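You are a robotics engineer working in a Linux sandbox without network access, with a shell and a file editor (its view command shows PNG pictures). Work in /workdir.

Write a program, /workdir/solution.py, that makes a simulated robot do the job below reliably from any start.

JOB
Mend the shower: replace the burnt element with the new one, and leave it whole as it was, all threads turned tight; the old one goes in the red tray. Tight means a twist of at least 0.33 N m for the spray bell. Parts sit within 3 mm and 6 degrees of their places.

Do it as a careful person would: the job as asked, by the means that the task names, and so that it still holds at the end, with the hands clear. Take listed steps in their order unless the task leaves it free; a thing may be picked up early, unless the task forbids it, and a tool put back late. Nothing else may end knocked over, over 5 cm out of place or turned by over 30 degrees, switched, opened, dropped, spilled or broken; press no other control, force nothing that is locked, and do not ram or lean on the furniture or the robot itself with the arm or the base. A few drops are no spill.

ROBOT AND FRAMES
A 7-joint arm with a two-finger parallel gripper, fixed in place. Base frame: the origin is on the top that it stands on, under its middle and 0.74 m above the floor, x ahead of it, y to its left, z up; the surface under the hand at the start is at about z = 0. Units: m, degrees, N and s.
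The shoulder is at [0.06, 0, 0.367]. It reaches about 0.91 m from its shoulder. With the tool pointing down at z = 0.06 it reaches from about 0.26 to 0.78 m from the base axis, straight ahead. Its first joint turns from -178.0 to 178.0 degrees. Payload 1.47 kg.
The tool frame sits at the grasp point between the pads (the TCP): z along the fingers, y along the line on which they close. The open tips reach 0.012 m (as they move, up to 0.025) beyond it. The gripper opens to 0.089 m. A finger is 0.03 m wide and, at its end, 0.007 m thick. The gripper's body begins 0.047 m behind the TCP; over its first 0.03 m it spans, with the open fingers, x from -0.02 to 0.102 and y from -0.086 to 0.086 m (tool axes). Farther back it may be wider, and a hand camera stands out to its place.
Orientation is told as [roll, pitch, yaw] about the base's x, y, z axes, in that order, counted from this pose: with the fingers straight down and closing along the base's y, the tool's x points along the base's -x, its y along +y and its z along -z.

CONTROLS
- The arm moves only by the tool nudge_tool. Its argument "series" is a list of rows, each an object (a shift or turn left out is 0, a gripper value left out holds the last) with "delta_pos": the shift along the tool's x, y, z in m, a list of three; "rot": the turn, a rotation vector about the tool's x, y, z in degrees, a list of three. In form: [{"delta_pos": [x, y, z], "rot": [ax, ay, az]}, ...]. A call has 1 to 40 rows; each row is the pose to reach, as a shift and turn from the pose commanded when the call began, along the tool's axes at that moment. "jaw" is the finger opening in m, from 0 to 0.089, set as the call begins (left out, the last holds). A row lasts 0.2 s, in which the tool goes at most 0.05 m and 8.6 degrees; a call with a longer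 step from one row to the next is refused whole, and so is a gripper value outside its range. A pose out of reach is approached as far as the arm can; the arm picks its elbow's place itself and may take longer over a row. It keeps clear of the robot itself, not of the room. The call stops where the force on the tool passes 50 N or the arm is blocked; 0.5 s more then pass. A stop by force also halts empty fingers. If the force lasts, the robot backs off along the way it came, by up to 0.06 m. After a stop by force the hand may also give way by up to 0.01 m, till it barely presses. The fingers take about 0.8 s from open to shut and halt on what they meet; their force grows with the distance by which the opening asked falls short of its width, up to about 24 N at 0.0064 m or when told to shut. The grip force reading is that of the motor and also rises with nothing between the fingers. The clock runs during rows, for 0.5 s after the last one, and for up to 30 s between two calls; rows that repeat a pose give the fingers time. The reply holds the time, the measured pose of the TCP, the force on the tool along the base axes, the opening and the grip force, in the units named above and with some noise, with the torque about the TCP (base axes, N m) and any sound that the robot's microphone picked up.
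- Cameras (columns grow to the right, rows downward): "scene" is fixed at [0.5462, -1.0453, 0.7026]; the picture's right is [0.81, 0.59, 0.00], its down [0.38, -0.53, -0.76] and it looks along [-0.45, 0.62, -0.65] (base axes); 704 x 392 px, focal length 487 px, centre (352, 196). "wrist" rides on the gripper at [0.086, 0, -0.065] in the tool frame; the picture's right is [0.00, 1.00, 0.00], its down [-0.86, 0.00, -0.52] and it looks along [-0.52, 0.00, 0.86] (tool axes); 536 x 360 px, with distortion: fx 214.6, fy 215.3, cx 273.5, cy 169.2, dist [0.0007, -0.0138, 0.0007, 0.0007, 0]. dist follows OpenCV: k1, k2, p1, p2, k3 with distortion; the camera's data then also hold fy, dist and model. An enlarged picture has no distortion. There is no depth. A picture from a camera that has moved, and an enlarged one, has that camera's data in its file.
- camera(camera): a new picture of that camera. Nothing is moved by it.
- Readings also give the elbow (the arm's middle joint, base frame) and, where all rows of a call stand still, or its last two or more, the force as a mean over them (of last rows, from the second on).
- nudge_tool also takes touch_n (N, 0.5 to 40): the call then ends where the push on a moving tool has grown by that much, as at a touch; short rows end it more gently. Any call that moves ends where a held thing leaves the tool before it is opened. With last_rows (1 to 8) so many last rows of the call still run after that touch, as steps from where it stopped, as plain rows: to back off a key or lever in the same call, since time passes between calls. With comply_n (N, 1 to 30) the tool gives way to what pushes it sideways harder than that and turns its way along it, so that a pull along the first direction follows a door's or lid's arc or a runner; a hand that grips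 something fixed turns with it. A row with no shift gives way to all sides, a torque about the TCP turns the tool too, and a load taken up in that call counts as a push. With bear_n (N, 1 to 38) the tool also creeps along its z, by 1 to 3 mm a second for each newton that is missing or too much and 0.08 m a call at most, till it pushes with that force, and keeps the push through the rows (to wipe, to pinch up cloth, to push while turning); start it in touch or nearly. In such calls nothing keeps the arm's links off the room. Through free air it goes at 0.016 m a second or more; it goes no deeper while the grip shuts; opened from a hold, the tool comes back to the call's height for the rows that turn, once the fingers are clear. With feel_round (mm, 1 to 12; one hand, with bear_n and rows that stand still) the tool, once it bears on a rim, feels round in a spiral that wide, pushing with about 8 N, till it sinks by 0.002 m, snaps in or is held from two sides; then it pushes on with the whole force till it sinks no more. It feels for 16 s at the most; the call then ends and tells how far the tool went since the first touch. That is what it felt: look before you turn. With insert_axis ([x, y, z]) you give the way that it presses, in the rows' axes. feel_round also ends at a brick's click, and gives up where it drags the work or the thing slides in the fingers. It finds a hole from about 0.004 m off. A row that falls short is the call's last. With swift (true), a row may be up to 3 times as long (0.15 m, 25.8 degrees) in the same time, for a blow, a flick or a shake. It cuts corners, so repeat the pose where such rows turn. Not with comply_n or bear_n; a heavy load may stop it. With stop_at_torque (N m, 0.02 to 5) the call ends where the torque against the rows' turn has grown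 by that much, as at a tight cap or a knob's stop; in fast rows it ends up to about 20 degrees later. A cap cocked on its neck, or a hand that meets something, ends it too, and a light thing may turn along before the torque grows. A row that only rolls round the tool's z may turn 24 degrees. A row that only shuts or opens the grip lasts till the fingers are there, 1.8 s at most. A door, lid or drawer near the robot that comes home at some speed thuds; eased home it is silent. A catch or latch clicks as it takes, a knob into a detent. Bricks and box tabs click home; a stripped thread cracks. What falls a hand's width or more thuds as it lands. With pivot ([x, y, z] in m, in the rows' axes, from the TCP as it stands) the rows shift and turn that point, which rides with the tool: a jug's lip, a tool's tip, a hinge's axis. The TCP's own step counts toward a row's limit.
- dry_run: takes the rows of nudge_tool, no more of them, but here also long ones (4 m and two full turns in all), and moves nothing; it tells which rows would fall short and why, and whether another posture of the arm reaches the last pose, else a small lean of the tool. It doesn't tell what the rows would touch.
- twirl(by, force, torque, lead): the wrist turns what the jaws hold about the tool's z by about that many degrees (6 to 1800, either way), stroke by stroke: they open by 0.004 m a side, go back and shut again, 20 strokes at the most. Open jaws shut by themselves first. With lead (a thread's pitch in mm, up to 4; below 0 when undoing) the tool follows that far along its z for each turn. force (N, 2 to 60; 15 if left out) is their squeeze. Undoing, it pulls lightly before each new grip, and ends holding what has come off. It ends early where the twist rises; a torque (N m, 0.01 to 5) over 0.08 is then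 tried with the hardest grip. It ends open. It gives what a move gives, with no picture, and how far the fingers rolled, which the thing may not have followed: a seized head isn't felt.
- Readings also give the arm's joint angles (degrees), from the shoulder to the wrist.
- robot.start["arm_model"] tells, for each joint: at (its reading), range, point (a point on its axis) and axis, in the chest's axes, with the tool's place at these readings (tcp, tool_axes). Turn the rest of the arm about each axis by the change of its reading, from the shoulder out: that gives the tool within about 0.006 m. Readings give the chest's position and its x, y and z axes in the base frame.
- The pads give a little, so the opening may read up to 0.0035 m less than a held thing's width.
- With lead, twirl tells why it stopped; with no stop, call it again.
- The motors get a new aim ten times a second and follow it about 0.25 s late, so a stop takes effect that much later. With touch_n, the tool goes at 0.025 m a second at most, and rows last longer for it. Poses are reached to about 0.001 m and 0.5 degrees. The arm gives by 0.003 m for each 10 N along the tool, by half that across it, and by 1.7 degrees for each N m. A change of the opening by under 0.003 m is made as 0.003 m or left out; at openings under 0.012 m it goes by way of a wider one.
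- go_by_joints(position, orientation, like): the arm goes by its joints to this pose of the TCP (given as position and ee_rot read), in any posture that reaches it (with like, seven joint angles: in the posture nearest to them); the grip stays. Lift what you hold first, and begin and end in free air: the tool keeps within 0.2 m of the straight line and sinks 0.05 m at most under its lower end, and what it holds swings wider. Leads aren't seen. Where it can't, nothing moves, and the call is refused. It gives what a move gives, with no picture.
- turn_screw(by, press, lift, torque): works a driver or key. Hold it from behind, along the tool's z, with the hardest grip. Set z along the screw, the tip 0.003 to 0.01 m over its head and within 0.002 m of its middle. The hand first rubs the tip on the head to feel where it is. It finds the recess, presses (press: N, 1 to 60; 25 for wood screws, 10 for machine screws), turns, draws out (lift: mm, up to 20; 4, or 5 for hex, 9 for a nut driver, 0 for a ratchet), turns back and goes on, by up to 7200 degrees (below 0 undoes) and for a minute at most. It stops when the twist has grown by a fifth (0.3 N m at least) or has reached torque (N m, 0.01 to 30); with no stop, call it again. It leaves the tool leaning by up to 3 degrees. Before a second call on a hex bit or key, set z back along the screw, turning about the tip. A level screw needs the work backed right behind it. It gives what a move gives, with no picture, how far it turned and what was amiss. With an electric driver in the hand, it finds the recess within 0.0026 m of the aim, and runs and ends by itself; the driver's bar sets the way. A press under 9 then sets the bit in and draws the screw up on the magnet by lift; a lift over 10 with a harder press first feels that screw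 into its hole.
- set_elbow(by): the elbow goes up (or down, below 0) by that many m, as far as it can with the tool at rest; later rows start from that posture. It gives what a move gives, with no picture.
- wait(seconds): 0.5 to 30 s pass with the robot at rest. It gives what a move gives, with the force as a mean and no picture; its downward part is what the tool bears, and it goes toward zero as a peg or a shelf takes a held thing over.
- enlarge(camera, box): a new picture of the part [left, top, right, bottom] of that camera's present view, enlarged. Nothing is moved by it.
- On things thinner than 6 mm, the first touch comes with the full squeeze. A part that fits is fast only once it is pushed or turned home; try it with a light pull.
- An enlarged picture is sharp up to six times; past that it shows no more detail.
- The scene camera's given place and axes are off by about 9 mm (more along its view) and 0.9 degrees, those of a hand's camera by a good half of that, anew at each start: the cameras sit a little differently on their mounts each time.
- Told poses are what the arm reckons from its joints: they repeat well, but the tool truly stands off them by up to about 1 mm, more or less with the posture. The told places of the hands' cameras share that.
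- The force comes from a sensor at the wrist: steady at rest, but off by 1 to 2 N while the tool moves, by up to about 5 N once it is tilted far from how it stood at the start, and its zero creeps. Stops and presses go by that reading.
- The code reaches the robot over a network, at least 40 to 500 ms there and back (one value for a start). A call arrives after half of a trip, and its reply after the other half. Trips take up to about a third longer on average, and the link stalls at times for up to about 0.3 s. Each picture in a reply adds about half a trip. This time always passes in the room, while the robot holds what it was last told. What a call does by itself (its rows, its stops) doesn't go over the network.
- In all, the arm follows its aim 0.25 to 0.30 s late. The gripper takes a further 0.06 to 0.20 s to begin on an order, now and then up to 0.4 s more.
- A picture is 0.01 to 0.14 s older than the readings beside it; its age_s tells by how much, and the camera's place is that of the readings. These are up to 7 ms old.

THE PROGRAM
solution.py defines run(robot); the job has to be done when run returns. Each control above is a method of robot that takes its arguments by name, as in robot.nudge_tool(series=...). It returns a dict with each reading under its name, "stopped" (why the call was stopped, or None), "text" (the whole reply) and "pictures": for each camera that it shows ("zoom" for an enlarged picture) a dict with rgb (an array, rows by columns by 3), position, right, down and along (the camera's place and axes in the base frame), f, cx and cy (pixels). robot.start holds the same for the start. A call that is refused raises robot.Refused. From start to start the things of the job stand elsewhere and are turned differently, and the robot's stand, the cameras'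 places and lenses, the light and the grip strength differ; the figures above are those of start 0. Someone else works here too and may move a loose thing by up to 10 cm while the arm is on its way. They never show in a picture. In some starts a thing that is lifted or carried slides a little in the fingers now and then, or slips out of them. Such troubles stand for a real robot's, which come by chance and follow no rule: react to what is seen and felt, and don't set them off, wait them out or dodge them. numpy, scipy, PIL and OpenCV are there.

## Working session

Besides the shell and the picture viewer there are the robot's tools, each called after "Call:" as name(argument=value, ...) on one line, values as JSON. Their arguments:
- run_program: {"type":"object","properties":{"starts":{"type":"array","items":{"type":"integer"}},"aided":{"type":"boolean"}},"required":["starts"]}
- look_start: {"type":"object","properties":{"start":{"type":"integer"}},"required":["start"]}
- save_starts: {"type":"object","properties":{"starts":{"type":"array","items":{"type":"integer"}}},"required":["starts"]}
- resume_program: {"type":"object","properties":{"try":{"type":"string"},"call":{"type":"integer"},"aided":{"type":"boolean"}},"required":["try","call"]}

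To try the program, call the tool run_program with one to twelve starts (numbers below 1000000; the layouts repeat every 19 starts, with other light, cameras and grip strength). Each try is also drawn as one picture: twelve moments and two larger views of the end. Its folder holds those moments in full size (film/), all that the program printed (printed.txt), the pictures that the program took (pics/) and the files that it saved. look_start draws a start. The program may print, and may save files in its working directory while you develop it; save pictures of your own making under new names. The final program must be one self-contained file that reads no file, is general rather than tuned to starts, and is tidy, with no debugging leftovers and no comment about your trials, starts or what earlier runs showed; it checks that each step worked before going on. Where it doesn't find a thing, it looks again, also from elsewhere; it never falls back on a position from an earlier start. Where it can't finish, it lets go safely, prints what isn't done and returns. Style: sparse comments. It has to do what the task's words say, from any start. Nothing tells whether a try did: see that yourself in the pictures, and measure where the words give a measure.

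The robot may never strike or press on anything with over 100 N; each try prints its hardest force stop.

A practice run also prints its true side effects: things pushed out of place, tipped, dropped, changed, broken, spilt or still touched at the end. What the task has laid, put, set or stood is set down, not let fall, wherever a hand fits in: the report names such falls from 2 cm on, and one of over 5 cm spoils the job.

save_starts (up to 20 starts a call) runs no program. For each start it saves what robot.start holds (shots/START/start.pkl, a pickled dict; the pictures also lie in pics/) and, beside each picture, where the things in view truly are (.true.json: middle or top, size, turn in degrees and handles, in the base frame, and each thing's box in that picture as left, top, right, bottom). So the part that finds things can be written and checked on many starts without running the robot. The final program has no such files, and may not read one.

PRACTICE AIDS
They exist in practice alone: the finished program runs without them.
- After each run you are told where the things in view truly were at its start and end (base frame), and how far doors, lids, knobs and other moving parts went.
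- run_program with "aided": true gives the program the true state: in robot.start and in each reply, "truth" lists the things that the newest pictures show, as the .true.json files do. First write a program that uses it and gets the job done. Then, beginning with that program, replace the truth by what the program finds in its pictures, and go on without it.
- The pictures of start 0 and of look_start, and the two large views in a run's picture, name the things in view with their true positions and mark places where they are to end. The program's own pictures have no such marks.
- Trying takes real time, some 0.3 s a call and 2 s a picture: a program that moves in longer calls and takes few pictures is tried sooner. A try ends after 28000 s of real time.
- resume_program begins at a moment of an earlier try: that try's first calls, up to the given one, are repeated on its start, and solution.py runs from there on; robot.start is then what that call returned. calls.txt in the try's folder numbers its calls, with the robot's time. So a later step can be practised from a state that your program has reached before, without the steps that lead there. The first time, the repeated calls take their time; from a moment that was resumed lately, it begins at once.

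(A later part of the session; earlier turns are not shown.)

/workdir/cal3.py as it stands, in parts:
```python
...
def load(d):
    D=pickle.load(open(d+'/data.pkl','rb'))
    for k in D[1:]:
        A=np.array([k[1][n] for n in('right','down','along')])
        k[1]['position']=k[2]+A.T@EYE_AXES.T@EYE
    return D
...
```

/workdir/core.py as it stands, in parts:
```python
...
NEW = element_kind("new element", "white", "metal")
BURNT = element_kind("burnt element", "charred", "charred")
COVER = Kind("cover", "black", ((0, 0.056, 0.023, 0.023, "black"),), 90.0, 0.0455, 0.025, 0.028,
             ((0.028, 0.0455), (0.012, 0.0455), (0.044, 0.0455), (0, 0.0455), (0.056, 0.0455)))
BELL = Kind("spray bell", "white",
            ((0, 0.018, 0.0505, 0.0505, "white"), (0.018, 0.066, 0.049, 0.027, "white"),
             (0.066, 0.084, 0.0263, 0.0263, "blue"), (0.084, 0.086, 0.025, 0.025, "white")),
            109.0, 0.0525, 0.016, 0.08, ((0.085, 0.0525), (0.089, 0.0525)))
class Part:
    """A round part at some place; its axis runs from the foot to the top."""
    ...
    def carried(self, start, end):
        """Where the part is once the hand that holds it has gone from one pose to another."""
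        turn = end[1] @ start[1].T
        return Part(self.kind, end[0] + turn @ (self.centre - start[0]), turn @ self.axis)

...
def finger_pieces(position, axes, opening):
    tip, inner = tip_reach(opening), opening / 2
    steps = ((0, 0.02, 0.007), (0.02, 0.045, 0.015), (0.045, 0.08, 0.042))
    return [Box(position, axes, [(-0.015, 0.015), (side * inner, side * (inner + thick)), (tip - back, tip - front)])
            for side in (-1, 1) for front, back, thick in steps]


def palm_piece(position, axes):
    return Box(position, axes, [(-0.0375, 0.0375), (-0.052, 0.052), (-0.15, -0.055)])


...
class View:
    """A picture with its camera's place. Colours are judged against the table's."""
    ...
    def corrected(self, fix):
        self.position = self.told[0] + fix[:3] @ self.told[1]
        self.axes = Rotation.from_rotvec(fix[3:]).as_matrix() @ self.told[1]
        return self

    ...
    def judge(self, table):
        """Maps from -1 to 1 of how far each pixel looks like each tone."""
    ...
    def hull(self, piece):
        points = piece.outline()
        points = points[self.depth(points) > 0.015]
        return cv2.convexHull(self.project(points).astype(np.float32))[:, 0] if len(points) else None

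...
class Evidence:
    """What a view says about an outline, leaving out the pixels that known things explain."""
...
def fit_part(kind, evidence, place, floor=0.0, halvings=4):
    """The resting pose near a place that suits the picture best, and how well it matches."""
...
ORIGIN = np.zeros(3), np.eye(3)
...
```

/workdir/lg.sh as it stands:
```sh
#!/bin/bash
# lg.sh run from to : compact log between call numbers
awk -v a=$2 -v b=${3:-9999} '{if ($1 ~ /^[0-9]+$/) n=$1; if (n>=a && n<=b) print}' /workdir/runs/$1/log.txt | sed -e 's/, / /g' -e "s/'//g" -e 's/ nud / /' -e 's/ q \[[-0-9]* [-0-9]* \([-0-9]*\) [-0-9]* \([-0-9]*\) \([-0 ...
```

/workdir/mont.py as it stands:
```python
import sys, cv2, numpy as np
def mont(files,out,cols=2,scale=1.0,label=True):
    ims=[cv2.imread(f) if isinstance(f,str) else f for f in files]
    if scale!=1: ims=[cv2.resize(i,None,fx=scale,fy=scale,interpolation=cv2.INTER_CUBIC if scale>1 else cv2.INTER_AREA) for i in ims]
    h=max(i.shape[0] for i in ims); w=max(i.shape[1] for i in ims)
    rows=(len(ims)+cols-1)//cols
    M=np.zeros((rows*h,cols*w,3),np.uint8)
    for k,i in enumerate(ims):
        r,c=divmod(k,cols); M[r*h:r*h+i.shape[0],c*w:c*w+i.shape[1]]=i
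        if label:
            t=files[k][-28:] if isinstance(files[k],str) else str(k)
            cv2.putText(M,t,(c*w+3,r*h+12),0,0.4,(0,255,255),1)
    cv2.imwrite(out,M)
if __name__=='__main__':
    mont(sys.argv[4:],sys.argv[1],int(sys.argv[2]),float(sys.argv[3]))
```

Call:
run_program(starts=[0,10,7,8,1,2,3,4,5,6,9,11], aided=true)

```text
start 0: the program ran to its end; ended at 423 s after 232 calls; force stops 0; side effects: none; picture: runs/014_start0/film.png
truly, at the start (base frame, m): new element middle [0.128, -0.567, 0.015], turned -64.0 degrees; spray bell middle [0.219, -0.488, 0.105], turned -45.0 degrees; scrap tray top [0.301, -0.647, 0.004], turned 48.0 degrees
truly, at the end (base frame, m): spray bell middle [0.219, -0.488, 0.106], turned 139.0 degrees; burnt element middle [0.3, -0.648, 0.028], turned -45.0 degrees; scrap tray top [0.301, -0.647, 0.004], turned 48.0 degrees; shower leaflet middle [0.427, -0.304, 0.133], turned -38.0 degrees; red tray middle [0.301, -0.647, 0.011], turned 48.0 degrees

start 10: the program ran to its end; ended at 261 s after 128 calls; force stops 0; side effects: none; picture: runs/014_start10/film.png
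truly, at the start (base frame, m): new element middle [0.526, 0.347, 0.015], turned 17.0 degrees; spray bell middle [0.573, 0.276, 0.105], turned -135.0 degrees; scrap tray top [0.401, 0.106, 0.004], turned 164.0 degrees
truly, at the end (base frame, m): heating chamber cover middle [0.5, 0.48, 0.028], turned -105.0 degrees; new element middle [0.339, 0.46, 0.015], turned 148.0 degrees; spray bell middle [0.36, 0.3, 0.043], turned -94.0 degrees; burnt element middle [0.403, 0.105, 0.028], turned -135.0 degrees; scrap tray top [0.401, 0.106, 0.004], turned 164.0 degrees; shower leaflet middle [0.704, 0.048, 0.133], turned -143.0 degrees; red tray middle [0.401, 0.106, 0.011], turned 164.0 degrees
[212s c103] SETBACK in take the new element keeps moving 
[254s c125] SETBACK in travel the arm didn't get where it was sent: out of reach 
[259s c127] SETBACK in travel the arm didn't get where it was sent: out of reach 
[260s c128] SETBACK in attempt the arm didn't get where it was sent: out of reach 
[260s c128] ENDED Setback("the arm didn't get where it was sent: out of reach")

start 7: the program ran to its end; ended at 447 s after 253 calls; force stops 0; side effects: none; picture: runs/014_start7/film.png
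truly, at the start (base frame, m): new element middle [0.419, -0.535, 0.015], turned 103.0 degrees; spray bell middle [0.29, -0.488, 0.105], turned -45.0 degrees; scrap tray top [0.594, -0.615, 0.004], turned -52.0 degrees
truly, at the end (base frame, m): spray bell middle [0.29, -0.488, 0.106], turned 133.0 degrees; burnt element middle [0.603, -0.628, 0.028], turned -25.0 degrees; scrap tray top [0.594, -0.615, 0.004], turned -52.0 degrees; shower leaflet middle [0.452, -0.289, 0.133], turned -61.0 degrees
[218s c119] SETBACK in upright the new element slipped out of the fingers <new element [ -17.6 -498.3   65.4] t96 h170>
[257s c144] SETBACK in tab_grasps the element's tabs aren't seen

start 8: the program ran to its end; ended at 428 s after 238 calls; force stops 0; side effects: none; picture: runs/014_start8/film.png
truly, at the start (base frame, m): new element middle [0.731, -0.331, 0.015], turned -2.0 degrees; spray bell middle [0.45, -0.24, 0.105], turned 0.0 degrees; scrap tray top [0.723, -0.224, 0.004], turned -18.0 degrees; shower leaflet middle [0.542, 0.033, 0.133], turned 16.0 degrees
truly, at the end (base frame, m): spray bell middle [0.45, -0.24, 0.106], turned 174.0 degrees; burnt element middle [0.723, -0.222, 0.028], turned 0.0 degrees; scrap tray top [0.723, -0.224, 0.004], turned -18.0 degrees; shower leaflet middle [0.542, 0.033, 0.133], turned 16.0 degrees; red tray middle [0.723, -0.224, 0.011], turned -18.0 degrees
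[242s c129] SETBACK in tab_grasps the element's tabs aren't seen

start 1: the program ran to its end; ended at 250 s after 140 calls; force stops 0; side effects: none; picture: runs/014_start1/film.png
truly, at the start (base frame, m): new element middle [0.324, -0.521, 0.015], turned -179.0 degrees; spray bell middle [0.184, -0.382, 0.105], turned -45.0 degrees; scrap tray top [0.409, -0.603, 0.004], turned -64.0 degrees; shower leaflet middle [0.352, -0.143, 0.133], turned -40.0 degrees; red tray middle [0.409, -0.603, 0.011], turned -64.0 degrees
truly, at the end (base frame, m): heating chamber cover middle [0.199, -0.581, 0.028], turned -45.0 degrees; new element middle [0.433, -0.442, 0.024], turned 14.0 degrees; spray bell middle [0.06, -0.52, 0.043], turned -34.0 degrees; burnt element middle [0.41, -0.603, 0.028], turned -45.0 degrees; scrap tray top [0.409, -0.603, 0.004], turned -64.0 degrees; red tray middle [0.409, -0.603, 0.011], turned -64.0 degrees; shower leaflet middle [0.352, -0.143, 0.133], turned -40.0 degrees
[230s c127] SETBACK in tab_grasps the element's tabs aren't seen 
[239s c133] SETBACK in tab_grasps the element's tabs aren't seen 
[248s c139] SETBACK in tab_grasps the element's tabs aren't seen 
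failed <bound method _trace.<locals>.g of <<run_path>.Repair object at 0x7f397d341010>>

start 2: the program ran to its end; ended at 270 s after 141 calls; force stops 0; side effects: none; picture: runs/014_start2/film.png
truly, at the start (base frame, m): new element middle [0.186, -0.478, 0.015], turned 25.0 degrees; spray bell middle [0.219, -0.346, 0.105], turned -45.0 degrees; scrap tray top [0.392, -0.617, 0.004], turned -42.0 degrees
truly, at the end (base frame, m): heating chamber cover middle [0.4, -0.4, 0.028], turned -15.0 degrees; new element middle [0.155, -0.501, 0.024], turned 16.0 degrees; spray bell middle [0.019, -0.4, 0.043], turned -34.0 degrees; burnt element middle [0.391, -0.619, 0.028], turned -45.0 degrees; scrap tray top [0.392, -0.617, 0.004], turned -43.0 degrees; red tray middle [0.392, -0.617, 0.011], turned -43.0 degrees
[250s c128] SETBACK in tab_grasps the element's tabs aren't seen 
[259s c134] SETBACK in tab_grasps the element's tabs aren't seen 
[267s c140] SETBACK in tab_grasps the element's tabs aren't seen 
failed <bound method _trace.<locals>.g of <<run_path>.Repair object at 0x7f2a80cb5010>>

start 3: the program ran to its end; ended at 72 s after 51 calls; force stops 0; side effects: none; picture: runs/014_start3/film.png
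truly, at the start (base frame, m): new element middle [0.4, -0.458, 0.015], turned -123.0 degrees; spray bell middle [0.29, -0.346, 0.105], turned -45.0 degrees; scrap tray top [0.468, -0.585, 0.004], turned -14.0 degrees; shower leaflet middle [0.413, -0.154, 0.133], turned -53.0 degrees
truly, at the end (base frame, m): new element middle [0.4, -0.458, 0.015], turned -123.0 degrees; spray bell middle [0.29, -0.346, 0.105], turned -45.0 degrees; scrap tray top [0.468, -0.585, 0.004], turned -14.0 degrees; shower leaflet middle [0.413, -0.154, 0.133], turned -53.0 degrees; red tray middle [0.468, -0.585, 0.011], turned -14.0 degrees
[22s c16] SETBACK in calibrate the spray holes don't form their pattern 
[46s c33] SETBACK in calibrate the spray holes don't form their pattern 
[70s c50] SETBACK in calibrate the spray holes don't form their pattern 
failed <bound method _trace.<locals>.g of <<run_path>.Repair object at 0x7fe7651ad010>>

start 4: the program ran to its end; ended at 448 s after 230 calls; force stops 0; side effects: none; picture: runs/014_start4/film.png
truly, at the start (base frame, m): new element middle [0.348, -0.537, 0.015], turned -110.0 degrees; spray bell middle [0.184, -0.453, 0.105], turned -45.0 degrees; scrap tray top [0.265, -0.631, 0.004], turned -26.0 degrees; shower leaflet middle [0.357, -0.264, 0.133], turned -61.0 degrees
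truly, at the end (base frame, m): spray bell middle [0.184, -0.453, 0.106], turned 131.0 degrees; burnt element middle [0.263, -0.632, 0.028], turned -45.0 degrees; scrap tray top [0.265, -0.631, 0.004], turned -26.0 degrees; shower leaflet middle [0.357, -0.264, 0.133], turned -61.0 degrees; red tray middle [0.265, -0.631, 0.011], turned -26.0 degrees

start 5: the program ran to its end; ended at 264 s after 142 calls; force stops 0; side effects: none; picture: runs/014_start5/film.png
truly, at the start (base frame, m): new element middle [0.365, -0.444, 0.015], turned 33.0 degrees; spray bell middle [0.219, -0.417, 0.105], turned -45.0 degrees; scrap tray top [0.25, -0.668, 0.004], turned 6.0 degrees; shower leaflet middle [0.418, -0.216, 0.133], turned -49.0 degrees
truly, at the end (base frame, m): heating chamber cover middle [0.04, -0.36, 0.028], turned -75.0 degrees; new element middle [-0.123, -0.457, 0.024], turned -53.0 degrees; spray bell middle [0.046, -0.626, 0.043], turned -35.0 degrees; burnt element middle [0.25, -0.667, 0.028], turned -45.0 degrees; scrap tray top [0.25, -0.668, 0.004], turned 6.0 degrees
[242s c129] SETBACK in tab_grasps the element's tabs aren't seen 
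[252s c135] SETBACK in tab_grasps the element's tabs aren't seen 
[262s c141] SETBACK in tab_grasps the element's tabs aren't seen 
failed <bound method _trace.<locals>.g of <<run_path>.Repair object at 0x7f354ac15010>>

start 6: the program ran to its end; ended at 483 s after 236 calls; force stops 0; side effects: none; picture: runs/014_start6/film.png
truly, at the start (base frame, m): new element middle [0.402, -0.449, 0.015], turned -74.0 degrees; spray bell middle [0.29, -0.417, 0.105], turned -45.0 degrees; scrap tray top [0.458, -0.57, 0.004], turned 157.0 degrees; shower leaflet middle [0.544, -0.327, 0.133], turned -35.0 degrees
truly, at the end (base frame, m): spray bell middle [0.29, -0.417, 0.106], turned 82.0 degrees; burnt element middle [0.458, -0.572, 0.028], turned -45.0 degrees; scrap tray top [0.458, -0.57, 0.004], turned 157.0 degrees; shower leaflet middle [0.544, -0.327, 0.133], turned -35.0 degrees; red tray middle [0.458, -0.57, 0.011], turned 157.0 degrees
[263s c127] SETBACK in tab_grasps the element's tabs aren't seen

start 9: the program ran to its end; ended at 399 s after 220 calls; force stops 0; side effects: none; picture: runs/014_start9/film.png
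truly, at the start (base frame, m): new element middle [0.222, -0.548, 0.015], turned -123.0 degrees; spray bell middle [0.29, -0.417, 0.105], turned -45.0 degrees; scrap tray top [0.382, -0.621, 0.004], turned -85.0 degrees; shower leaflet middle [0.474, -0.23, 0.133], turned -42.0 degrees
truly, at the end (base frame, m): spray bell middle [0.29, -0.417, 0.106], turned 143.0 degrees; burnt element middle [0.383, -0.622, 0.028], turned -49.0 degrees; scrap tray top [0.382, -0.621, 0.004], turned -85.0 degrees; shower leaflet middle [0.474, -0.23, 0.133], turned -42.0 degrees; red tray middle [0.382, -0.621, 0.011], turned -85.0 degrees
[188s c98] SETBACK in take the part is no longer where it was seen 
[248s c140] SETBACK in cover_on the cover slipped out of the fingers <cover [ 460.9 -460.4   58.4] t0 h138>

start 11: the program ran to its end; ended at 297 s after 169 calls; force stops 0; side effects: none; picture: runs/014_start11/film.png
truly, at the start (base frame, m): new element middle [0.284, -0.458, 0.015], turned -135.0 degrees; spray bell middle [0.219, -0.346, 0.105], turned -45.0 degrees; scrap tray top [0.442, -0.495, 0.004], turned -36.0 degrees
truly, at the end (base frame, m): heating chamber cover middle [0.2, -0.56, 0.028], turned -45.0 degrees; new element middle [-0.081, -0.476, 0.024], turned 30.0 degrees; spray bell middle [0.08, -0.48, 0.043], turned -35.0 degrees; burnt element middle [0.443, -0.496, 0.028], turned -45.0 degrees; scrap tray top [0.442, -0.495, 0.004], turned -36.0 degrees
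[217s c119] SETBACK in upright the new element slipped out of the fingers <new element [ -79.9 -480.1   65.1] t95 h133>
[283s c160] SETBACK in tab_grasps the element's tabs aren't seen 
[296s c168] SETBACK in tab_grasps the element's tabs aren't seen 
failed <bound method _trace.<locals>.g of <<run_path>.Repair object at 0x7fa2a7a35010>>
```

```bash
cd /workdir && W=150 ./lg.sh 014_start0 118 | grep -v "fit_part\|travel\|enlarge\|glance\|inspect"
```

```text
118 217.6 1 {jaw: 0.0} [0.0028 -0.5509 0.0299] [0.3 54.8 145.5] F [1.51 1.22 -1.2] T -0.26 o 0.0244 q 38,56,27,-142 
<< take <grasp w0.0245 o0.044 c0.00 spin61 lean55>
119 219.5 6  [0.0026 -0.5506 0.0801] [0.3 54.8 145.5] F [1.7 0.8 -1.8] T -0.22 o 0.0244 q 40,56,29,-138 
120 222.8 13  [0.0335 -0.5712 0.0858] [0.2 -40.9 145.3] F [-0.9 -1.7 -0.2] T -0.22 o 0.0244 q -22,-9,81,-44 
>> set_down ([ 0.033  -0.5711  0.046 ],.)
121 224.0 3  [0.0327 -0.5706 0.0682] [0.2 -40.8 145.3] F [-1.0 -1.7 0.0] T -0.23 o 0.0244 q -21,-9,79,-44 
122 226.8 11 {touch_n: 3.0} [0.0327 -0.5713 0.0429] [0.2 -40.9 145.3] F [-1.1 -1.3 1.0] T -0.24 o 0.0244 q -21,-8,78,-43 S 11: touch; the commanded po
>> let_go
123 228.1 1 {jaw: 0.0424} [0.0327 -0.5713 0.0428] [0.2 -40.9 145.3] F [-0.94 -1.69 0.54] T -0.25 o 0.0425 q -21,-8,78,-43 
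124 229.9 6  [0.0599 -0.5894 0.0805] [0.2 -40.9 145.3] F [-1.1 -1.9 0.4] T -0.25 o 0.0425 q -21,-8,88,-44 
>> find new element
>> hover [ 0.0185 -0.5616  0.024 ] 0.1300 <spray bell [  20.4 -400.3   43.1] t0 h-98> <cover [ 400.5 -518.6   27.5] t0 h138> <burnt element [ 298.4 -6
125 231.6 1 {jaw: 0.089} [0.0599 -0.5895 0.0805] [0.2 -40.9 145.3] F [-0.95 -1.82 0.28] T -0.23 o 0.0888 q -21,-8,88,-44 
126 235.1 14  [0.0185 -0.5611 0.1541] [0.0 0.0 85.5] F [-0.2 -0.3 0.1] T -0.03 o 0.0888 q -25,18,45,-12 
<< find <new element [  19.  -561.8   24. ] t0 h-0>
<< upright <new element [  19.  -561.8   24. ] t0 h-0>
>> take <new element [  19.  -561.8   24. ] t0 h-0> .
>> tab_grasps <new element [  19.  -561.8   24. ] t0 h-0>
<< tab_heading -36.7074
<< tab_grasps (<grasp w0.0245 o0.044 c0.00 spin57 lean0>,<grasp w0.0245 o0.044 c0.00 spin-123 lean0>)
129 239.1 12  [0.0195 -0.5613 0.0983] [-0.1 0.0 143.2] F [-0.4 -0.2 0.1] T -0.03 o 0.0888 q -13,12,38,-65 
>> tab_grasps <new element [  19.  -561.8   24. ] t0 h-0>
<< tab_heading -36.1775
<< tab_grasps (<grasp w0.0245 o0.044 c0.00 spin58 lean0>,<grasp w0.0245 o0.044 c0.00 spin-122 lean0>)
>> close_on <new element [  19.  -561.8   24. ] t0 h-0> <grasp w0.0245 o0.044 c0.00 spin58 lean0>
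131 240.9 1 {jaw: 0.0445} [0.0193 -0.5613 0.0984] [-0.1 0.0 143.2] F [-0.17 -0.22 -0.01] T -0.03 o 0.0444 q -13,12,38,-65 
132 242.0 2  [0.0194 -0.5619 0.0813] [-0.1 0.1 143.7] F [-0.3 -0.3 -0.1] T -0.02 o 0.0444 q -12,13,36,-66 
133 244.8 11 {touch_n: 6} [0.019 -0.5615 0.0488] [-0.1 0.0 143.7] F [-0.1 0.0 0.3] T -0.02 o 0.0444 q -11,14,33,-67 
134 246.6 1 {jaw: 0.0} [0.019 -0.5615 0.0487] [-0.1 0.1 143.7] F [-0.15 -0.19 0.18] T -0.02 o 0.0244 q -11,14,33,-67 
<< take <grasp w0.0245 o0.044 c0.00 spin58 lean0>
135 248.1 4  [0.0191 -0.5615 0.079] [-0.1 0.1 143.6] F [-0.3 -0.3 -0.5] T -0.03 o 0.0244 q -12,13,36,-66 
>> lower_onto 26.2531 0.0930 0.0760
137 251.6 13  [0.2183 -0.4869 0.1419] [0.0 0.1 134.4] F [-0.4 0.0 -0.1] T -0.02 o 0.0244 q -13,9,37,-32 
139 253.4 5 {touch_n: 4} [0.2187 -0.4876 0.1303] [0.0 0.1 134.4] F [-0.2 -0.1 -0.4] T -0.02 o 0.0244 q -13,9,36,-33 
140 254.5 2 {touch_n: 4} [0.2175 -0.4879 0.1242] [-0.1 0.0 134.4] F [-0.1 -0.2 -0.3] T -0.02 o 0.0244 q -12,10,35,-33 
141 256.4 6 {touch_n: 4} [0.2182 -0.4877 0.112] [0.0 0.1 134.4] F [-0.2 -0.3 0.6] T -0.02 o 0.0244 q -12,10,34,-33 S 6: touch; the commanded pose now 
<< lower_onto 0.0013
>> let_go 0.0300
142 257.4 1 {jaw: 0.0424} [0.2181 -0.4876 0.1119] [0.0 0.1 134.4] F [-0.15 -0.28 0.07] T -0.02 o 0.0425 q -12,10,34,-33 
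143 258.9 4  [0.2181 -0.4868 0.1422] [0.0 0.1 134.4] F [-0.1 -0.1 -0.3] T -0.04 o 0.0425 q -13,9,37,-32 
>> touch_top new element 26.2531
144 260.2 3  [0.2187 -0.4875 0.1494] [0.0 0.1 134.4] F [-0.4 -0.2 -0.3] T -0.03 o 0.0425 q -13,8,38,-32 
145 261.4 1 {jaw: 0.0} [0.2187 -0.4875 0.1493] [0.0 0.1 133.9] F [-0.17 -0.24 -0.29] T -0.02 o 0.0 q -13,8,38,-32 
146 263.5 7 {touch_n: 3.0} [0.2188 -0.4868 0.1355] [0.0 0.1 133.9] F [-0.5 -0.3 0.5] T -0.02 o 0.0 q -13,9,36,-32 S 7: touch; the commanded pose now l
<< touch_top 0.0011
>> press_home
147 264.7 3  [0.2189 -0.4872 0.1354] [0.0 0.1 133.9] F [-0.6 0.55 3.75] T -0.02 o 0.0 q -13,9,36,-32 
148 266.0 3  [0.2187 -0.488 0.1351] [0.0 0.1 133.9] F [-0.87 1.76 7.48] T -0.02 o 0.0 q -13,9,36,-32 
149 267.3 3  [0.2186 -0.4883 0.1351] [0.0 0.1 133.9] F [-1.22 2.9 11.04] T -0.02 o 0.0 q -13,9,37,-32 
150 268.6 3  [0.2186 -0.4882 0.135] [0.0 0.2 133.8] F [-1.73 3.04 14.13] T -0.02 o 0.0 q -13,9,36,-32 
151 269.9 3  [0.2188 -0.4874 0.1341] [0.0 0.1 133.9] F [-1.15 3.88 16.16] T -0.02 o 0.0 q -13,9,36,-32  heard: snap
152 270.9 2  [0.2182 -0.4863 0.1341] [0.0 0.2 133.9] F [0.8 -1.4 2.3] T -0.03 o 0.0 q -13,9,36,-32 
153 272.4 3  [0.2174 -0.4859 0.1536] [0.0 0.1 133.9] F [-0.6 -0.1 -0.2] T -0.02 o 0.0 q -14,8,39,-32 
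<< attempt True
>> attempt .
>> cover_on
>> upright cover
>> find cover
>> hover [ 0.4005 -0.5186  0.028 ] 0.1300 <spray bell [  20.4 -400.3   43.1] t0 h-98> <cover [ 400.5 -518.6   27.5] t0 h138> <burnt element [ 298.4 -6
154 274.1 1 {jaw: 0.089} [0.2173 -0.4858 0.1533] [0.0 0.1 133.9] F [-0.32 -0.04 -0.23] T -0.03 o 0.0888 q -14,8,39,-32 
155 276.6 9  [0.4007 -0.518 0.1582] [-0.1 -0.3 123.5] F [-0.5 -0.2 -0.2] T -0.02 o 0.0888 q -12,10,52,-6 
<< find <cover [ 400.7 -518.7   28. ] t0 h-0>
<< upright <cover [ 400.7 -518.7   28. ] t0 h-0>
>> take <cover [ 400.7 -518.7   28. ] t0 h-0> .
158 278.9 5  [0.4005 -0.5187 0.1034] [-0.1 -0.2 123.4] F [-0.3 -0.3 -0.2] T -0.03 o 0.0888 q -11,11,46,-7 
>> close_on <cover [ 401.4 -518.7   28. ] t0 h-0> <grasp w0.0455 o0.066 c0.00 spin0 lean0>
160 280.5 1 {jaw: 0.0655} [0.4005 -0.5188 0.1036] [-0.1 -0.2 123.4] F [-0.29 -0.28 -0.2] T -0.03 o 0.0655 q -11,11,46,-7 
161 281.6 2  [0.4016 -0.5181 0.0872] [-0.1 -0.2 123.4] F [-0.2 0.1 -0.4] T -0.02 o 0.0655 q -11,11,44,-7 
162 284.4 11 {touch_n: 6} [0.4017 -0.5189 0.0537] [-0.1 -0.2 123.5] F [-0.1 -0.1 -0.2] T -0.03 o 0.0655 q -10,12,42,-7 
163 286.3 1 {jaw: 0.0} [0.4012 -0.5183 0.0539] [-0.1 -0.2 123.4] F [-0.22 -0.18 -0.03] T -0.03 o 0.0451 q -10,12,41,-7 
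<< take <grasp w0.0455 o0.066 c0.00 spin0 lean0>
164 287.7 4  [0.4014 -0.5186 0.0844] [-0.1 -0.1 123.4] F [-0.2 -0.6 -0.6] T -0.03 o 0.0451 q -11,12,44,-7 
>> lower_onto 0 0.1280 0.0780
166 290.8 11  [0.2178 -0.4877 0.1818] [0.0 -0.3 108.3] F [0.0 -0.5 -0.5] T -0.03 o 0.0451 q -21,10,44,-7 
168 294.7 15 {touch_n: 4} [0.2184 -0.4867 0.1367] [0.0 -0.3 108.3] F [-0.6 -0.1 -0.6] T -0.02 o 0.0451 q -19,13,38,-9 
169 295.8 2 {touch_n: 4} [0.2183 -0.4868 0.1317] [0.0 -0.3 108.3] F [-0.2 -0.4 -0.5] T -0.03 o 0.0451 q -19,14,37,-10 
170 298.0 7 {touch_n: 4} [0.2192 -0.488 0.1159] [0.0 -0.3 108.3] F [-0.5 0.4 0.5] T -0.02 o 0.0451 q -18,15,35,-10 S 7: touch; the commanded pose now 
<< lower_onto -0.0000
>> let_go 0.0300
171 299.7 1 {jaw: 0.0631} [0.2187 -0.4875 0.116] [0.0 -0.3 108.3] F [-0.39 -0.12 -0.02] T -0.02 o 0.0636 q -18,15,35,-10 
172 301.1 4  [0.2181 -0.4873 0.1456] [0.0 -0.3 108.3] F [-0.6 -0.3 -0.2] T -0.02 o 0.0636 q -19,13,39,-9 
>> touch_top cover
173 302.4 3  [0.218 -0.4869 0.1572] [-0.1 0.1 107.8] F [-0.6 -0.3 -0.3] T -0.03 o 0.0633 q -20,12,40,-8 
174 303.9 1 {jaw: 0.0} [0.2181 -0.4869 0.1571] [-0.1 0.1 107.9] F [-0.42 -0.16 -0.37] T -0.03 o 0.0 q -20,12,40,-8 
175 306.1 7 {touch_n: 3.0} [0.2175 -0.4875 0.1421] [-0.1 0.1 107.8] F [-0.2 -0.3 0.5] T -0.02 o 0.0 q -19,13,38,-9 S 7: touch; the commanded pose now 
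<< touch_top -0.0003
176 307.3 3  [0.2174 -0.4874 0.1619] [-0.1 0.2 107.8] F [-0.3 -0.3 -0.4] T -0.03 o 0.0 q -20,12,40,-8 
<< attempt True
>> attempt .
>> bell_on
>> upright spray bell
>> find spray bell
>> hover [ 0.0204 -0.4003  0.043 ] 0.1300 <spray bell [  20.4 -400.3   43.1] t0 h-98> <burnt element [ 298.4 -647.9   27.4] t0 h-162> <cover [ 219.3 -
177 309.3 1 {jaw: 0.089} [0.2174 -0.4874 0.1616] [-0.1 0.1 107.8] F [-0.42 -0.29 -0.45] T -0.04 o 0.0888 q -20,12,40,-8 
178 312.0 10  [0.0206 -0.3997 0.1725] [0.1 -0.1 84.4] F [-0.4 -0.2 -0.2] T -0.03 o 0.0888 q -36,3,34,-2 
<< find <spray bell [  19.8 -399.5   43. ] t0 h-0>
<< upright <spray bell [  19.8 -399.5   43. ] t0 h-0>
>> take <spray bell [  19.8 -399.5   43. ] t0 h-0> .
181 314.6 4  [0.0196 -0.3992 0.1418] [0.1 -0.1 84.4] F [-0.3 -0.2 -0.3] T -0.02 o 0.0888 q -34,10,29,-7 
>> close_on <spray bell [  19.8 -401.1   43. ] t0 h-0> <grasp w0.0525 o0.072 c0.00 spin0 lean0>
183 316.1 1 {jaw: 0.0725} [0.0196 -0.3993 0.1419] [0.1 -0.1 84.4] F [-0.29 -0.09 -0.31] T -0.02 o 0.0729 q -34,10,29,-7 
184 317.2 2  [0.0195 -0.4003 0.116] [0.1 0.1 84.3] F [-0.3 -0.2 0.0] T -0.02 o 0.0729 q -31,17,25,-12 
185 319.5 8 {touch_n: 6} [0.0205 -0.4015 0.0921] [0.0 0.1 84.3] F [-0.2 -0.3 -0.1] T -0.01 o 0.0729 q -27,23,22,-17 
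186 321.5 1 {jaw: 0.0} [0.0206 -0.4013 0.0922] [0.1 0.1 84.4] F [-0.43 -0.1 -0.08] T -0.02 o 0.0525 q -27,23,22,-16 
<< take <grasp w0.0525 o0.072 c0.00 spin0 lean0>
187 323.0 4  [0.0203 -0.4015 0.1224] [0.1 0.1 84.4] F [-0.3 -0.2 -1.3] T -0.02 o 0.0525 q -32,16,26,-11 
>> lower_onto 140.0000 0.1360 0.0830
189 328.1 21  [0.1723 -0.4664 0.2281] [0.1 -0.1 -150.8] F [-0.3 -0.2 -1.2] T -0.02 o 0.0525 q -27,6,47,-110 
190 329.9 6  [0.2185 -0.4866 0.2275] [0.0 0.0 -111.9] F [-0.3 -0.1 -1.2] T -0.02 o 0.0525 q -21,7,49,-145 
192 334.0 16 {touch_n: 4} [0.2189 -0.4872 0.1807] [0.0 0.0 -112.0] F [-0.2 -0.3 -1.3] T -0.02 o 0.0525 q -19,10,43,-146 
193 335.0 2 {touch_n: 4} [0.218 -0.4875 0.175] [-0.1 0.0 -112.0] F [-0.2 0.1 -1.1] T -0.02 o 0.0525 q -19,10,42,-147 
194 336.9 9 {touch_n: 4} [0.2185 -0.4871 0.1635] [-0.1 0.0 -112.0] F [-0.4 0.4 -0.1] T -0.05 o 0.0525 q -19,11,41,-147 S 6: touch; the commanded pose 
<< lower_onto 0.0093
195 338.0 2  [0.2185 -0.4871 0.1635] [-0.1 0.0 -112.0] F [-0.6 1.1 2.2] T -0.03 o 0.0525 q -19,11,41,-147 
196 346.9 25 {stop_at_torque: 0.15} [0.2182 -0.4875 0.1612] [0.1 0.0 -32.0] F [-1.5 -1.9 2.1] T 0.04 o 0.0525 q -65,51,56,106 
>> regrip_bell 140.0000
197 348.2 1 {jaw: 0.068} [0.2188 -0.4877 0.1594] [0.1 0.0 -32.0] F [-0.55 -0.64 0.22] T -0.04 o 0.0677 q -65,51,56,106 
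198 351.7 14  [0.2192 -0.4875 0.1599] [0.1 -0.2 -101.8] F [0.0 -0.2 -0.3] T -0.03 o 0.0677 q -15,9,40,-156 
199 352.9 3  [0.2188 -0.4875 0.1611] [0.1 -0.2 -112.0] F [-0.4 -0.2 -0.1] T -0.03 o 0.0677 q -16,9,40,-146 
200 354.7 1 {jaw: 0.0} [0.2184 -0.4874 0.1612] [0.1 -0.2 -112.0] F [-0.58 -0.05 -0.1] T -0.03 o 0.0529 q -17,9,40,-146 
201 355.8 2  [0.2185 -0.4874 0.1612] [0.1 -0.2 -112.0] F [-1.1 1.7 3.8] T -0.03 o 0.0529 q -16,9,40,-146 
202 363.8 25 {stop_at_torque: 0.15} [0.2183 -0.4877 0.1594] [0.2 -0.2 -31.5] F [-0.3 2.7 4.7] T 0.04 o 0.0529 q -65,51,56,105 
>> regrip_bell 140.0000
203 365.5 1 {jaw: 0.068} [0.2183 -0.4876 0.1593] [0.2 -0.1 -31.5] F [-0.18 -0.01 -0.1] T -0.03 o 0.0677 q -65,51,56,105 
204 369.0 14  [0.2187 -0.4879 0.1578] [0.1 -0.1 -101.6] F [-0.2 0.1 0.0] T -0.02 o 0.0677 q -15,9,39,-157 
205 370.2 3  [0.2187 -0.4876 0.1591] [0.1 0.0 -111.9] F [-0.4 -0.1 -0.2] T -0.03 o 0.0677 q -17,10,40,-147 
206 372.0 1 {jaw: 0.0} [0.2185 -0.4875 0.1593] [0.1 0.0 -111.9] F [-0.48 0.15 0.12] T -0.02 o 0.0529 q -17,10,40,-147 
207 373.1 2  [0.2185 -0.4875 0.1593] [0.1 0.0 -111.9] F [-0.5 1.0 2.5] T -0.03 o 0.0529 q -17,10,40,-147 
208 381.2 25 {stop_at_torque: 0.15} [0.2189 -0.4879 0.1573] [0.2 -0.1 -31.8] F [-0.7 2.5 5.0] T 0.05 o 0.0529 q -64,50,55,106 
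>> regrip_bell 140.0000
209 382.7 1 {jaw: 0.068} [0.2189 -0.4878 0.1573] [0.2 -0.1 -31.8] F [-0.3 -0.09 0.06] T -0.02 o 0.0677 q -64,50,55,106 
210 386.2 14  [0.2185 -0.488 0.1554] [0.0 -0.2 -101.8] F [-0.3 -0.2 -0.4] T -0.02 o 0.0677 q -12,7,39,-155 
211 387.4 3  [0.2188 -0.4882 0.1573] [0.0 -0.2 -111.8] F [-0.4 -0.2 -0.2] T -0.03 o 0.0677 q -14,8,39,-146 
212 389.3 1 {jaw: 0.0} [0.2183 -0.488 0.1573] [0.0 -0.2 -111.8] F [-0.71 0.0 0.11] T -0.03 o 0.0525 q -14,8,39,-146 
213 390.3 2  [0.2183 -0.488 0.1573] [0.0 -0.2 -111.8] F [-0.6 0.5 2.4] T -0.04 o 0.0525 q -14,8,39,-146 
214 397.2 25 {stop_at_torque: 0.15} [0.2188 -0.4875 0.1557] [0.1 -0.1 31.1] F [-0.2 0.0 0.7] T -0.2 o 0.0525 q -54,39,48,49 S 20: the torque grew by t
>> regrip_bell 60
215 398.9 1 {jaw: 0.068} [0.2187 -0.4875 0.1557] [0.1 -0.1 31.3] F [-0.33 -0.06 0.14] T -0.03 o 0.0677 q -54,39,48,49 
216 401.1 8  [0.2186 -0.4875 0.1556] [-0.1 -0.3 178.4] F [-0.5 -0.2 -0.2] T -0.02 o 0.0677 q -26,16,40,-81 
217 402.4 3  [0.2184 -0.4878 0.1556] [0.1 -0.1 168.4] F [-0.6 -0.1 0.0] T -0.02 o 0.0677 q -30,19,41,-73 
218 404.3 1 {jaw: 0.0} [0.2183 -0.4875 0.1556] [0.1 -0.1 168.4] F [-0.52 0.05 0.05] T -0.02 o 0.0529 q -30,19,41,-73 
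219 405.3 2  [0.2183 -0.4875 0.1555] [0.1 -0.1 166.8] F [-0.8 0.2 0.1] T 0.18 o 0.0529 q -30,19,41,-72 
220 406.4 2  [0.2183 -0.4875 0.1555] [0.1 -0.1 164.7] F [-0.6 -0.1 0.1] T 0.22 o 0.0529 q -30,19,41,-70 
221 407.5 2  [0.2183 -0.4875 0.1555] [0.1 -0.1 162.7] F [-0.4 0.0 0.1] T 0.27 o 0.0529 q -31,19,41,-68 
222 408.5 2  [0.2183 -0.4875 0.1555] [0.1 -0.1 161.1] F [-0.8 -0.2 0.0] T 0.32 o 0.0529 q -31,19,41,-66 
223 409.6 2  [0.2183 -0.4875 0.1555] [0.1 -0.1 159.0] F [-0.6 -0.1 0.1] T 0.36 o 0.0529 q -31,20,41,-65 
224 410.7 2  [0.2183 -0.4875 0.1555] [0.1 -0.1 157.1] F [-1.0 0.1 -0.1] T 0.4 o 0.0529 q -31,20,41,-63 
225 411.7 2  [0.2183 -0.4875 0.1555] [0.1 -0.1 155.1] F [-1.2 -0.3 -0.1] T 0.46 o 0.0529 q -32,20,41,-61 
>> let_go 0.0300
226 413.0 1 {jaw: 0.0709} [0.2183 -0.4875 0.1554] [0.1 -0.1 154.1] F [-0.54 -0.1 -0.05] T -0.02 o 0.0703 q -32,20,41,-60 
227 414.5 4  [0.2185 -0.4879 0.1853] [0.1 -0.1 154.1] F [-0.5 0.3 -0.2] T -0.02 o 0.0703 q -34,17,45,-58 
>> touch_top spray bell
228 416.5 7  [0.2182 -0.4878 0.1876] [0.1 -0.1 108.2] F [-0.3 0.1 -0.3] T -0.03 o 0.0703 q -42,22,46,-15 
229 418.2 1 {jaw: 0.0} [0.2183 -0.4878 0.1875] [0.1 -0.1 108.3] F [-0.36 0.06 -0.06] T -0.03 o 0.0 q -42,22,46,-15 
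230 420.3 7 {touch_n: 3.0} [0.2181 -0.4879 0.1725] [0.1 -0.1 108.3] F [-0.4 0.1 0.7] T -0.03 o 0.0 q -40,24,45,-17 S 7: touch; the commanded pose now 
<< touch_top 0.0001
231 421.6 3  [0.2186 -0.487 0.1925] [0.1 -0.1 108.3] F [-0.2 0.1 -0.1] T -0.03 o 0.0 q -42,21,47,-15 
<< attempt True
232 423.2 5  [0.2185 -0.4867 0.3304] [0.1 0.3 107.8] F [-0.4 -0.1 -0.3] T -0.03 o 0.0 q -48,9,65,-6 
```

```bash
cd /workdir && cat > dv.py <<'E'
from core import *
import pickle,glob,json
from mont import mont
np.set_printoptions(precision=4,suppress=True,linewidth=200)
KINDS={k.name:k for k in (NEW,BURNT,COVER,BELL)}
def pics(run): return {p['n']:p for p in pickle.load(open(f'runs/{run}/pics.pkl','rb'))}
def view(run,n,P=None):
    p=(P or pics(run))[n]
    f=sorted(glob.glob(f'runs/{run}/pics/{n:03d}_*.png'))[0]
    pic=dict(rgb=cv2.imread(f)[...,::-1].copy(),f=p['focal'][0],fy=p['focal'][1],cx=p['middle'][0]+.5,cy=p['middle'][1]+.5)
    hand=finger_pieces(*p['pose'],p['opening'])+[palm_piece(*p['pose'])]
    v=View(pic,*p['told'],hand).corrected(p['fix']); v.p=p
    if p['cargo']: v.cargo=Part(KINDS[p['cargo'][0]],*p['cargo'][1:]).carried(ORIGIN,p['pose'])
    return v.judge(p['table']) if p['table'] is not None else v
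def g(m): return cv2.cvtColor(np.uint8((m+1)*127),cv2.COLOR_GRAY2BGR)
def bgr(v): return v.rgb[...,::-1].copy()
def ov(v,pieces,im=None,col=(0,255,0)):
    if im is None: im=bgr(v)
    for p in pieces:
        h=v.hull(p)
        if h is not None: cv2.polylines(im,[np.round(h*16).astype(np.int32)],True,col,1,cv2.LINE_AA,4)
    return im
E
python3 - <<'E'
from dv import *
ims=[]
for run,n in (('014_start1',127),('014_start2',128),('014_start5',129),('014_start8',129),('014_start11',160)):
    v=view(run,n); e=Evidence(v); p,m=fit_part(NEW,e,v.p['args'][0]); print(p.centre,p.tilt,m)
    ims+=[ov(v,p.pieces),g(v.tones['brass']),g(v.tones['white'])]
ims+=[cv2.imread(f'runs/014_start3/pics/{n:03d}_zoom.png') for n in (12,14,16)]
mont(ims,'v/a.png',6,0.6)
E
./lg.sh 014_start10 96 | grep -v "fit_part\|enlarge\|glance"; ./lg.sh 014_start9 92 101 | grep -v "glance"
```

```text
>> inspect <new element [526.4 346.5  14.9] t96 h18>
<< inspect <new element [526.4 346.5  14.9] t96 h16>
<< find <new element [526.4 346.5  14.9] t96 h16>
>> take <new element [526.4 346.5  14.9] t96 h16> .
>> travel ([0.4657 0.3286 0.0757],.)
98 205.8 10  [0.4654 0.3286 0.075] [0.2 29.9 -163.0] F [-0.8 0.6 -0.2] T -0.06 o 0.0883 q -37,-26,-16,60 
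>> inspect <new element [526.4 346.5  14.9] t96 h16>
<< inspect <new element [526.4 346.5  14.9] t96 h15>
>> travel ([0.4816 0.3345 0.0795],.)
100 208.7 4  [0.4813 0.3342 0.0791] [0.1 15.2 -164.8] F [-0.2 0.8 -0.4] T -0.03 o 0.0883 q -1,-27,11,48 
>> inspect <new element [526.4 346.5  14.9] t96 h15>
<< inspect <new element [526.4 346.   14.9] t96 h16>
>> travel ([0.4657 0.3281 0.0757],.)
102 211.5 4  [0.4651 0.328 0.0753] [-0.1 29.9 -163.4] F [-0.5 0.4 -0.4] T -0.04 o 0.0883 q -40,-34,-16,68 
>> inspect <new element [526.4 346.   14.9] t96 h16>
<< inspect <new element [526.4 346.   14.9] t96 h15>
## SETBACK in take the new element keeps moving 
104 214.3 4  [0.4652 0.3276 0.1251] [-0.1 29.9 -163.4] F [-0.3 0.7 -0.5] T -0.06 o 0.0883 q -40,-36,-8,65 
>> element_in
>> travel ([0.5737 0.2751 0.125 ],.)
105 216.6 7  [0.5733 0.2759 0.1245] [-0.1 -0.2 -151.6] F [-0.2 0.2 -0.6] T 0.01 o 0.0883 q 15,-13,44,8 
<< fit_blade ([0.5735 0.2757 0.    ],41.2500,0.8123)
>> upright new element
>> find new element
>> hover [0.5264 0.346  0.024 ] 0.1300 <new element [526.4 346.   14.9] t96 h15> <spray bell [360.2 299.2  41.7] t0 h0> <cover [500.8 480.1  27.9] t0 h58> <burnt element [403.2 105.2  27.7] 
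>> travel ([0.5264 0.346  0.154 ],.)
107 218.8 5  [0.5255 0.3461 0.1539] [0.0 0.0 -143.3] F [-0.5 0.4 -0.1] T 0.01 o 0.0883 q 19,-14,47,9 
>> inspect <new element [525.5 347.   14.9] t96 h18>
<< inspect <new element [526.  347.   14.9] t96 h16>
<< find <new element [526.  347.   14.9] t96 h16>
>> take <new element [526.  347.   14.9] t96 h16> .
>> travel ([0.4653 0.329  0.0757],.)
110 223.8 10  [0.4645 0.3287 0.0751] [0.2 30.0 -163.0] F [-0.5 0.6 -0.6] T -0.06 o 0.0883 q -53,-65,-22,103 
>> inspect <new element [526.  347.   14.9] t96 h16>
<< inspect <new element [526.  347.   14.9] t96 h16>
>> close_on <new element [526.  347.   14.9] t96 h16> <grasp w0.032 o0.041 c2.08 spin-22 lean30>
112 226.7 1 {jaw: 0.041} [0.4645 0.3285 0.0751] [0.1 29.9 -163.0] F [-0.53 0.67 -0.63] T -0.06 o 0.0416 q -53,-65,-22,103 
113 227.8 2  [0.4734 0.3314 0.0597] [0.1 29.9 -163.0] F [-0.7 0.4 -0.7] T -0.04 o 0.0412 q -52,-63,-24,103 
114 230.8 11 {touch_n: 6} [0.4895 0.3364 0.0321] [0.1 30.0 -163.0] F [-0.5 0.4 -0.6] T -0.04 o 0.0412 q -50,-60,-25,102 
115 232.1 1 {jaw: 0.0} [0.4894 0.3364 0.032] [0.1 30.0 -163.0] F [-0.63 0.45 -0.54] T -0.04 o 0.032 q -50,-60,-25,102 
<< take <grasp w0.032 o0.041 c2.08 spin-22 lean30>
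116 233.7 4  [0.4898 0.3361 0.0631] [0.1 29.9 -163.0] F [-0.5 0.4 -1.2] T -0.04 o 0.032 q -49,-68,-21,105 
>> lay_out
>> set_down ([0.3725 0.4402 0.032 ],.)
>> travel ([0.3725 0.4402 0.054 ],.)
117 239.9 20  [0.371 0.4396 0.0539] [-0.1 30.0 -31.2] F [0.1 0.0 -0.6] T 0.0 o 0.032 q -23,-126,-77,52 
118 242.6 11 {touch_n: 3.0} [0.3711 0.4387 0.0319] [-0.3 30.0 -31.2] F [0.2 -0.1 0.5] T 0.04 o 0.032 q -25,-124,-79,56 S 10: touch; the commanded pose now lies on the rows line as far along 
>> let_go
119 244.0 1 {jaw: 0.05} [0.3711 0.4394 0.0318] [-0.1 30.0 -31.2] F [0.32 0.18 -0.1] T 0.04 o 0.0497 q -25,-124,-79,56 
120 246.0 6  [0.393 0.4257 0.0751] [-0.2 30.0 -31.2] F [0.0 0.2 -0.4] T 0.01 o 0.0497 q -28,-122,-84,56 
>> find new element
>> hover [0.3384 0.4583 0.024 ] 0.1300 <spray bell [360.2 299.2  41.7] t0 h0> <cover [500.8 480.1  27.9] t0 h58> <burnt element [403.2 105.2  27.7] t0 h-152> <new element [338.4 458.3  14.8]
121 247.4 1 {jaw: 0.089} [0.3929 0.4258 0.0749] [-0.2 30.0 -31.2] F [-0.08 0.19 -0.36] T 0.01 o 0.0883 q -28,-122,-84,56 
>> travel ([0.3384 0.4583 0.154 ],.)
122 251.4 16  [0.3386 0.4591 0.1537] [0.2 0.1 -121.2] F [-0.5 0.2 -0.4] T 0.01 o 0.0883 q -52,-130,-71,153 
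>> inspect <new element [339.4 458.9  14.9] t96 h150>
<< inspect <new element [339.4 458.9  14.9] t96 h148>
<< find <new element [339.4 458.9  14.9] t96 h148>
>> take <new element [339.4 458.9  14.9] t96 h148> . 0.0100
>> travel ([0.2845 0.4925 0.0588],.)
125 254.4 19  [0.3228 0.4665 0.1538] [13.6 6.6 -145.1] F [-1.0 0.4 -0.2] T 0.01 o 0.0883 q -106,-89,-94,175  out of reach approached as far as the arm can: row 5 (row 5: joint 6 7 at its end
## SETBACK in travel the arm didnt get where it was sent: out of reach 
126 256.0 4  [0.3234 0.4669 0.2039] [13.5 6.5 -145.1] F [-0.7 0.4 -0.3] T 0.01 o 0.0883 q -102,-98,-94,175 
>> element_in
>> travel ([0.5737 0.2751 0.125 ],.)
127 259.3 16  [0.5528 0.29 0.2035] [1.2 0.6 -151.3] F [-0.5 0.1 -0.5] T 0.01 o 0.0883 q -84,-100,-94,164  out of reach approached as far as the arm can: row 11 (row 11: joint 6 at its end (1
## SETBACK in travel the arm didnt get where it was sent: out of reach 
128 260.4 4  [0.5517 0.2892 0.2306] [1.3 1.4 -151.3] F [-0.5 0.5 -0.2] T 0.01 o 0.0888 q -80,-104,-95,168  out of reach approached as far as the arm can: row 2 (row 2: joint 6 at its end (1 
## SETBACK in attempt the arm didnt get where it was sent: out of reach 
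## ENDED Setback("the arm didnt get where it was sent: out of reach")
92 enlarge {camera: wrist box: [218 154 321 223]}
<< fit_blade ([ 0.2891 -0.4178  0.    ],135.0000,0.8318)
>> upright new element
>> find new element
>> hover [ 0.2219 -0.5491  0.024 ] 0.1300 <new element [ 221.9 -549.1   14.9] t96 h-123> <spray bell [  79.2 -459.9   42.3] t0 h119> <cover [ 460.  -460.7   27.1] t0 h-61> <burnt element [ 3
93 181.2 1 {jaw: 0.089} [0.2892 -0.4167 0.1252] [0.3 0.0 118.5] F [-0.03 0.08 -0.05] T -0.01 o 0.0884 q -8,5,31,-3 
>> travel ([ 0.2219 -0.5491  0.154 ],.)
94 183.4 7  [0.2217 -0.5485 0.1543] [0.2 0.1 106.5] F [0.0 0.0 -0.3] T 0.01 o 0.0884 q -13,9,45,-6 
95 enlarge {camera: wrist box: [0 0 536 360]}
<< fit_part (<new element [ 220.7 -548.1   14.9] t96 h-123>,0.8791)
<< fit_part (<new element [281.6 252.8  14.9] t96 h141>,0.3303)
>> inspect <new element [ 220.7 -548.1   14.9] t96 h-123>
96 enlarge {camera: wrist box: [195 95 348 197]}
<< fit_part (<new element [ 221.2 -548.6   14.9] t96 h-123>,0.9536)
<< inspect <new element [ 221.2 -548.6   14.9] t96 h-123>
<< find <new element [ 221.2 -548.6   14.9] t96 h-123>
>> take <new element [ 221.2 -548.6   14.9] t96 h-123> .
>> travel ([ 0.2163 -0.5562  0.0785],.)
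97 187.5 12  [0.216 -0.5553 0.0786] [0.2 0.0 57.1] F [0.0 0.2 0.0] T 0.0 o 0.0884 q -18,20,39,35 
>> inspect <new element [ 221.2 -548.6   14.9] t96 h-123>
98 enlarge {camera: wrist box: [162 127 374 269]}
<< fit_part (<new element [ 253.2 -448.6   24. ] t0 h-0>,0.0304)
## SETBACK in take the part is no longer where it was seen 
99 189.4 4  [0.2164 -0.5553 0.1293] [0.1 0.1 57.2] F [0.0 0.4 0.0] T 0.0 o 0.0884 q -21,18,44,37 
>> element_in
>> travel ([ 0.2891 -0.4174  0.125 ],.)
100 192.2 10  [0.2891 -0.4165 0.1255] [0.2 0.0 118.7] F [-0.1 0.3 0.0] T 0.01 o 0.0884 q -10,6,31,-4 
101 enlarge {camera: wrist box: [218 154 321 223]}
<< fit_blade ([ 0.2895 -0.4178  0.    ],134.2500,0.8342)
>> upright new element
>> find new element
>> hover [ 0.2212 -0.5486  0.024 ] 0.1300 <new element [ 221.2 -548.6   14.9] t96 h-123> <spray bell [  79.2 -459.9   42.3] t0 h119> <cover [ 460.  -460.7   27.1] t0 h-61> <burnt element [ 3
>> travel ([ 0.2212 -0.5486  0.154 ],.)Traceback (most recent call last):
  File "<stdin>", line 4, in <module>
  File "/workdir/dv.py", line 9, in view
    f=sorted(glob.glob(f'runs/{run}/pics/{n:03d}_*.png'))[0]
      ~~~~~~~~~~~~~~~~~~~~~~~~~~~~~~~~~~~~~~~~~~~~~~~~~~~^^^
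IndexError: list index out of range
```

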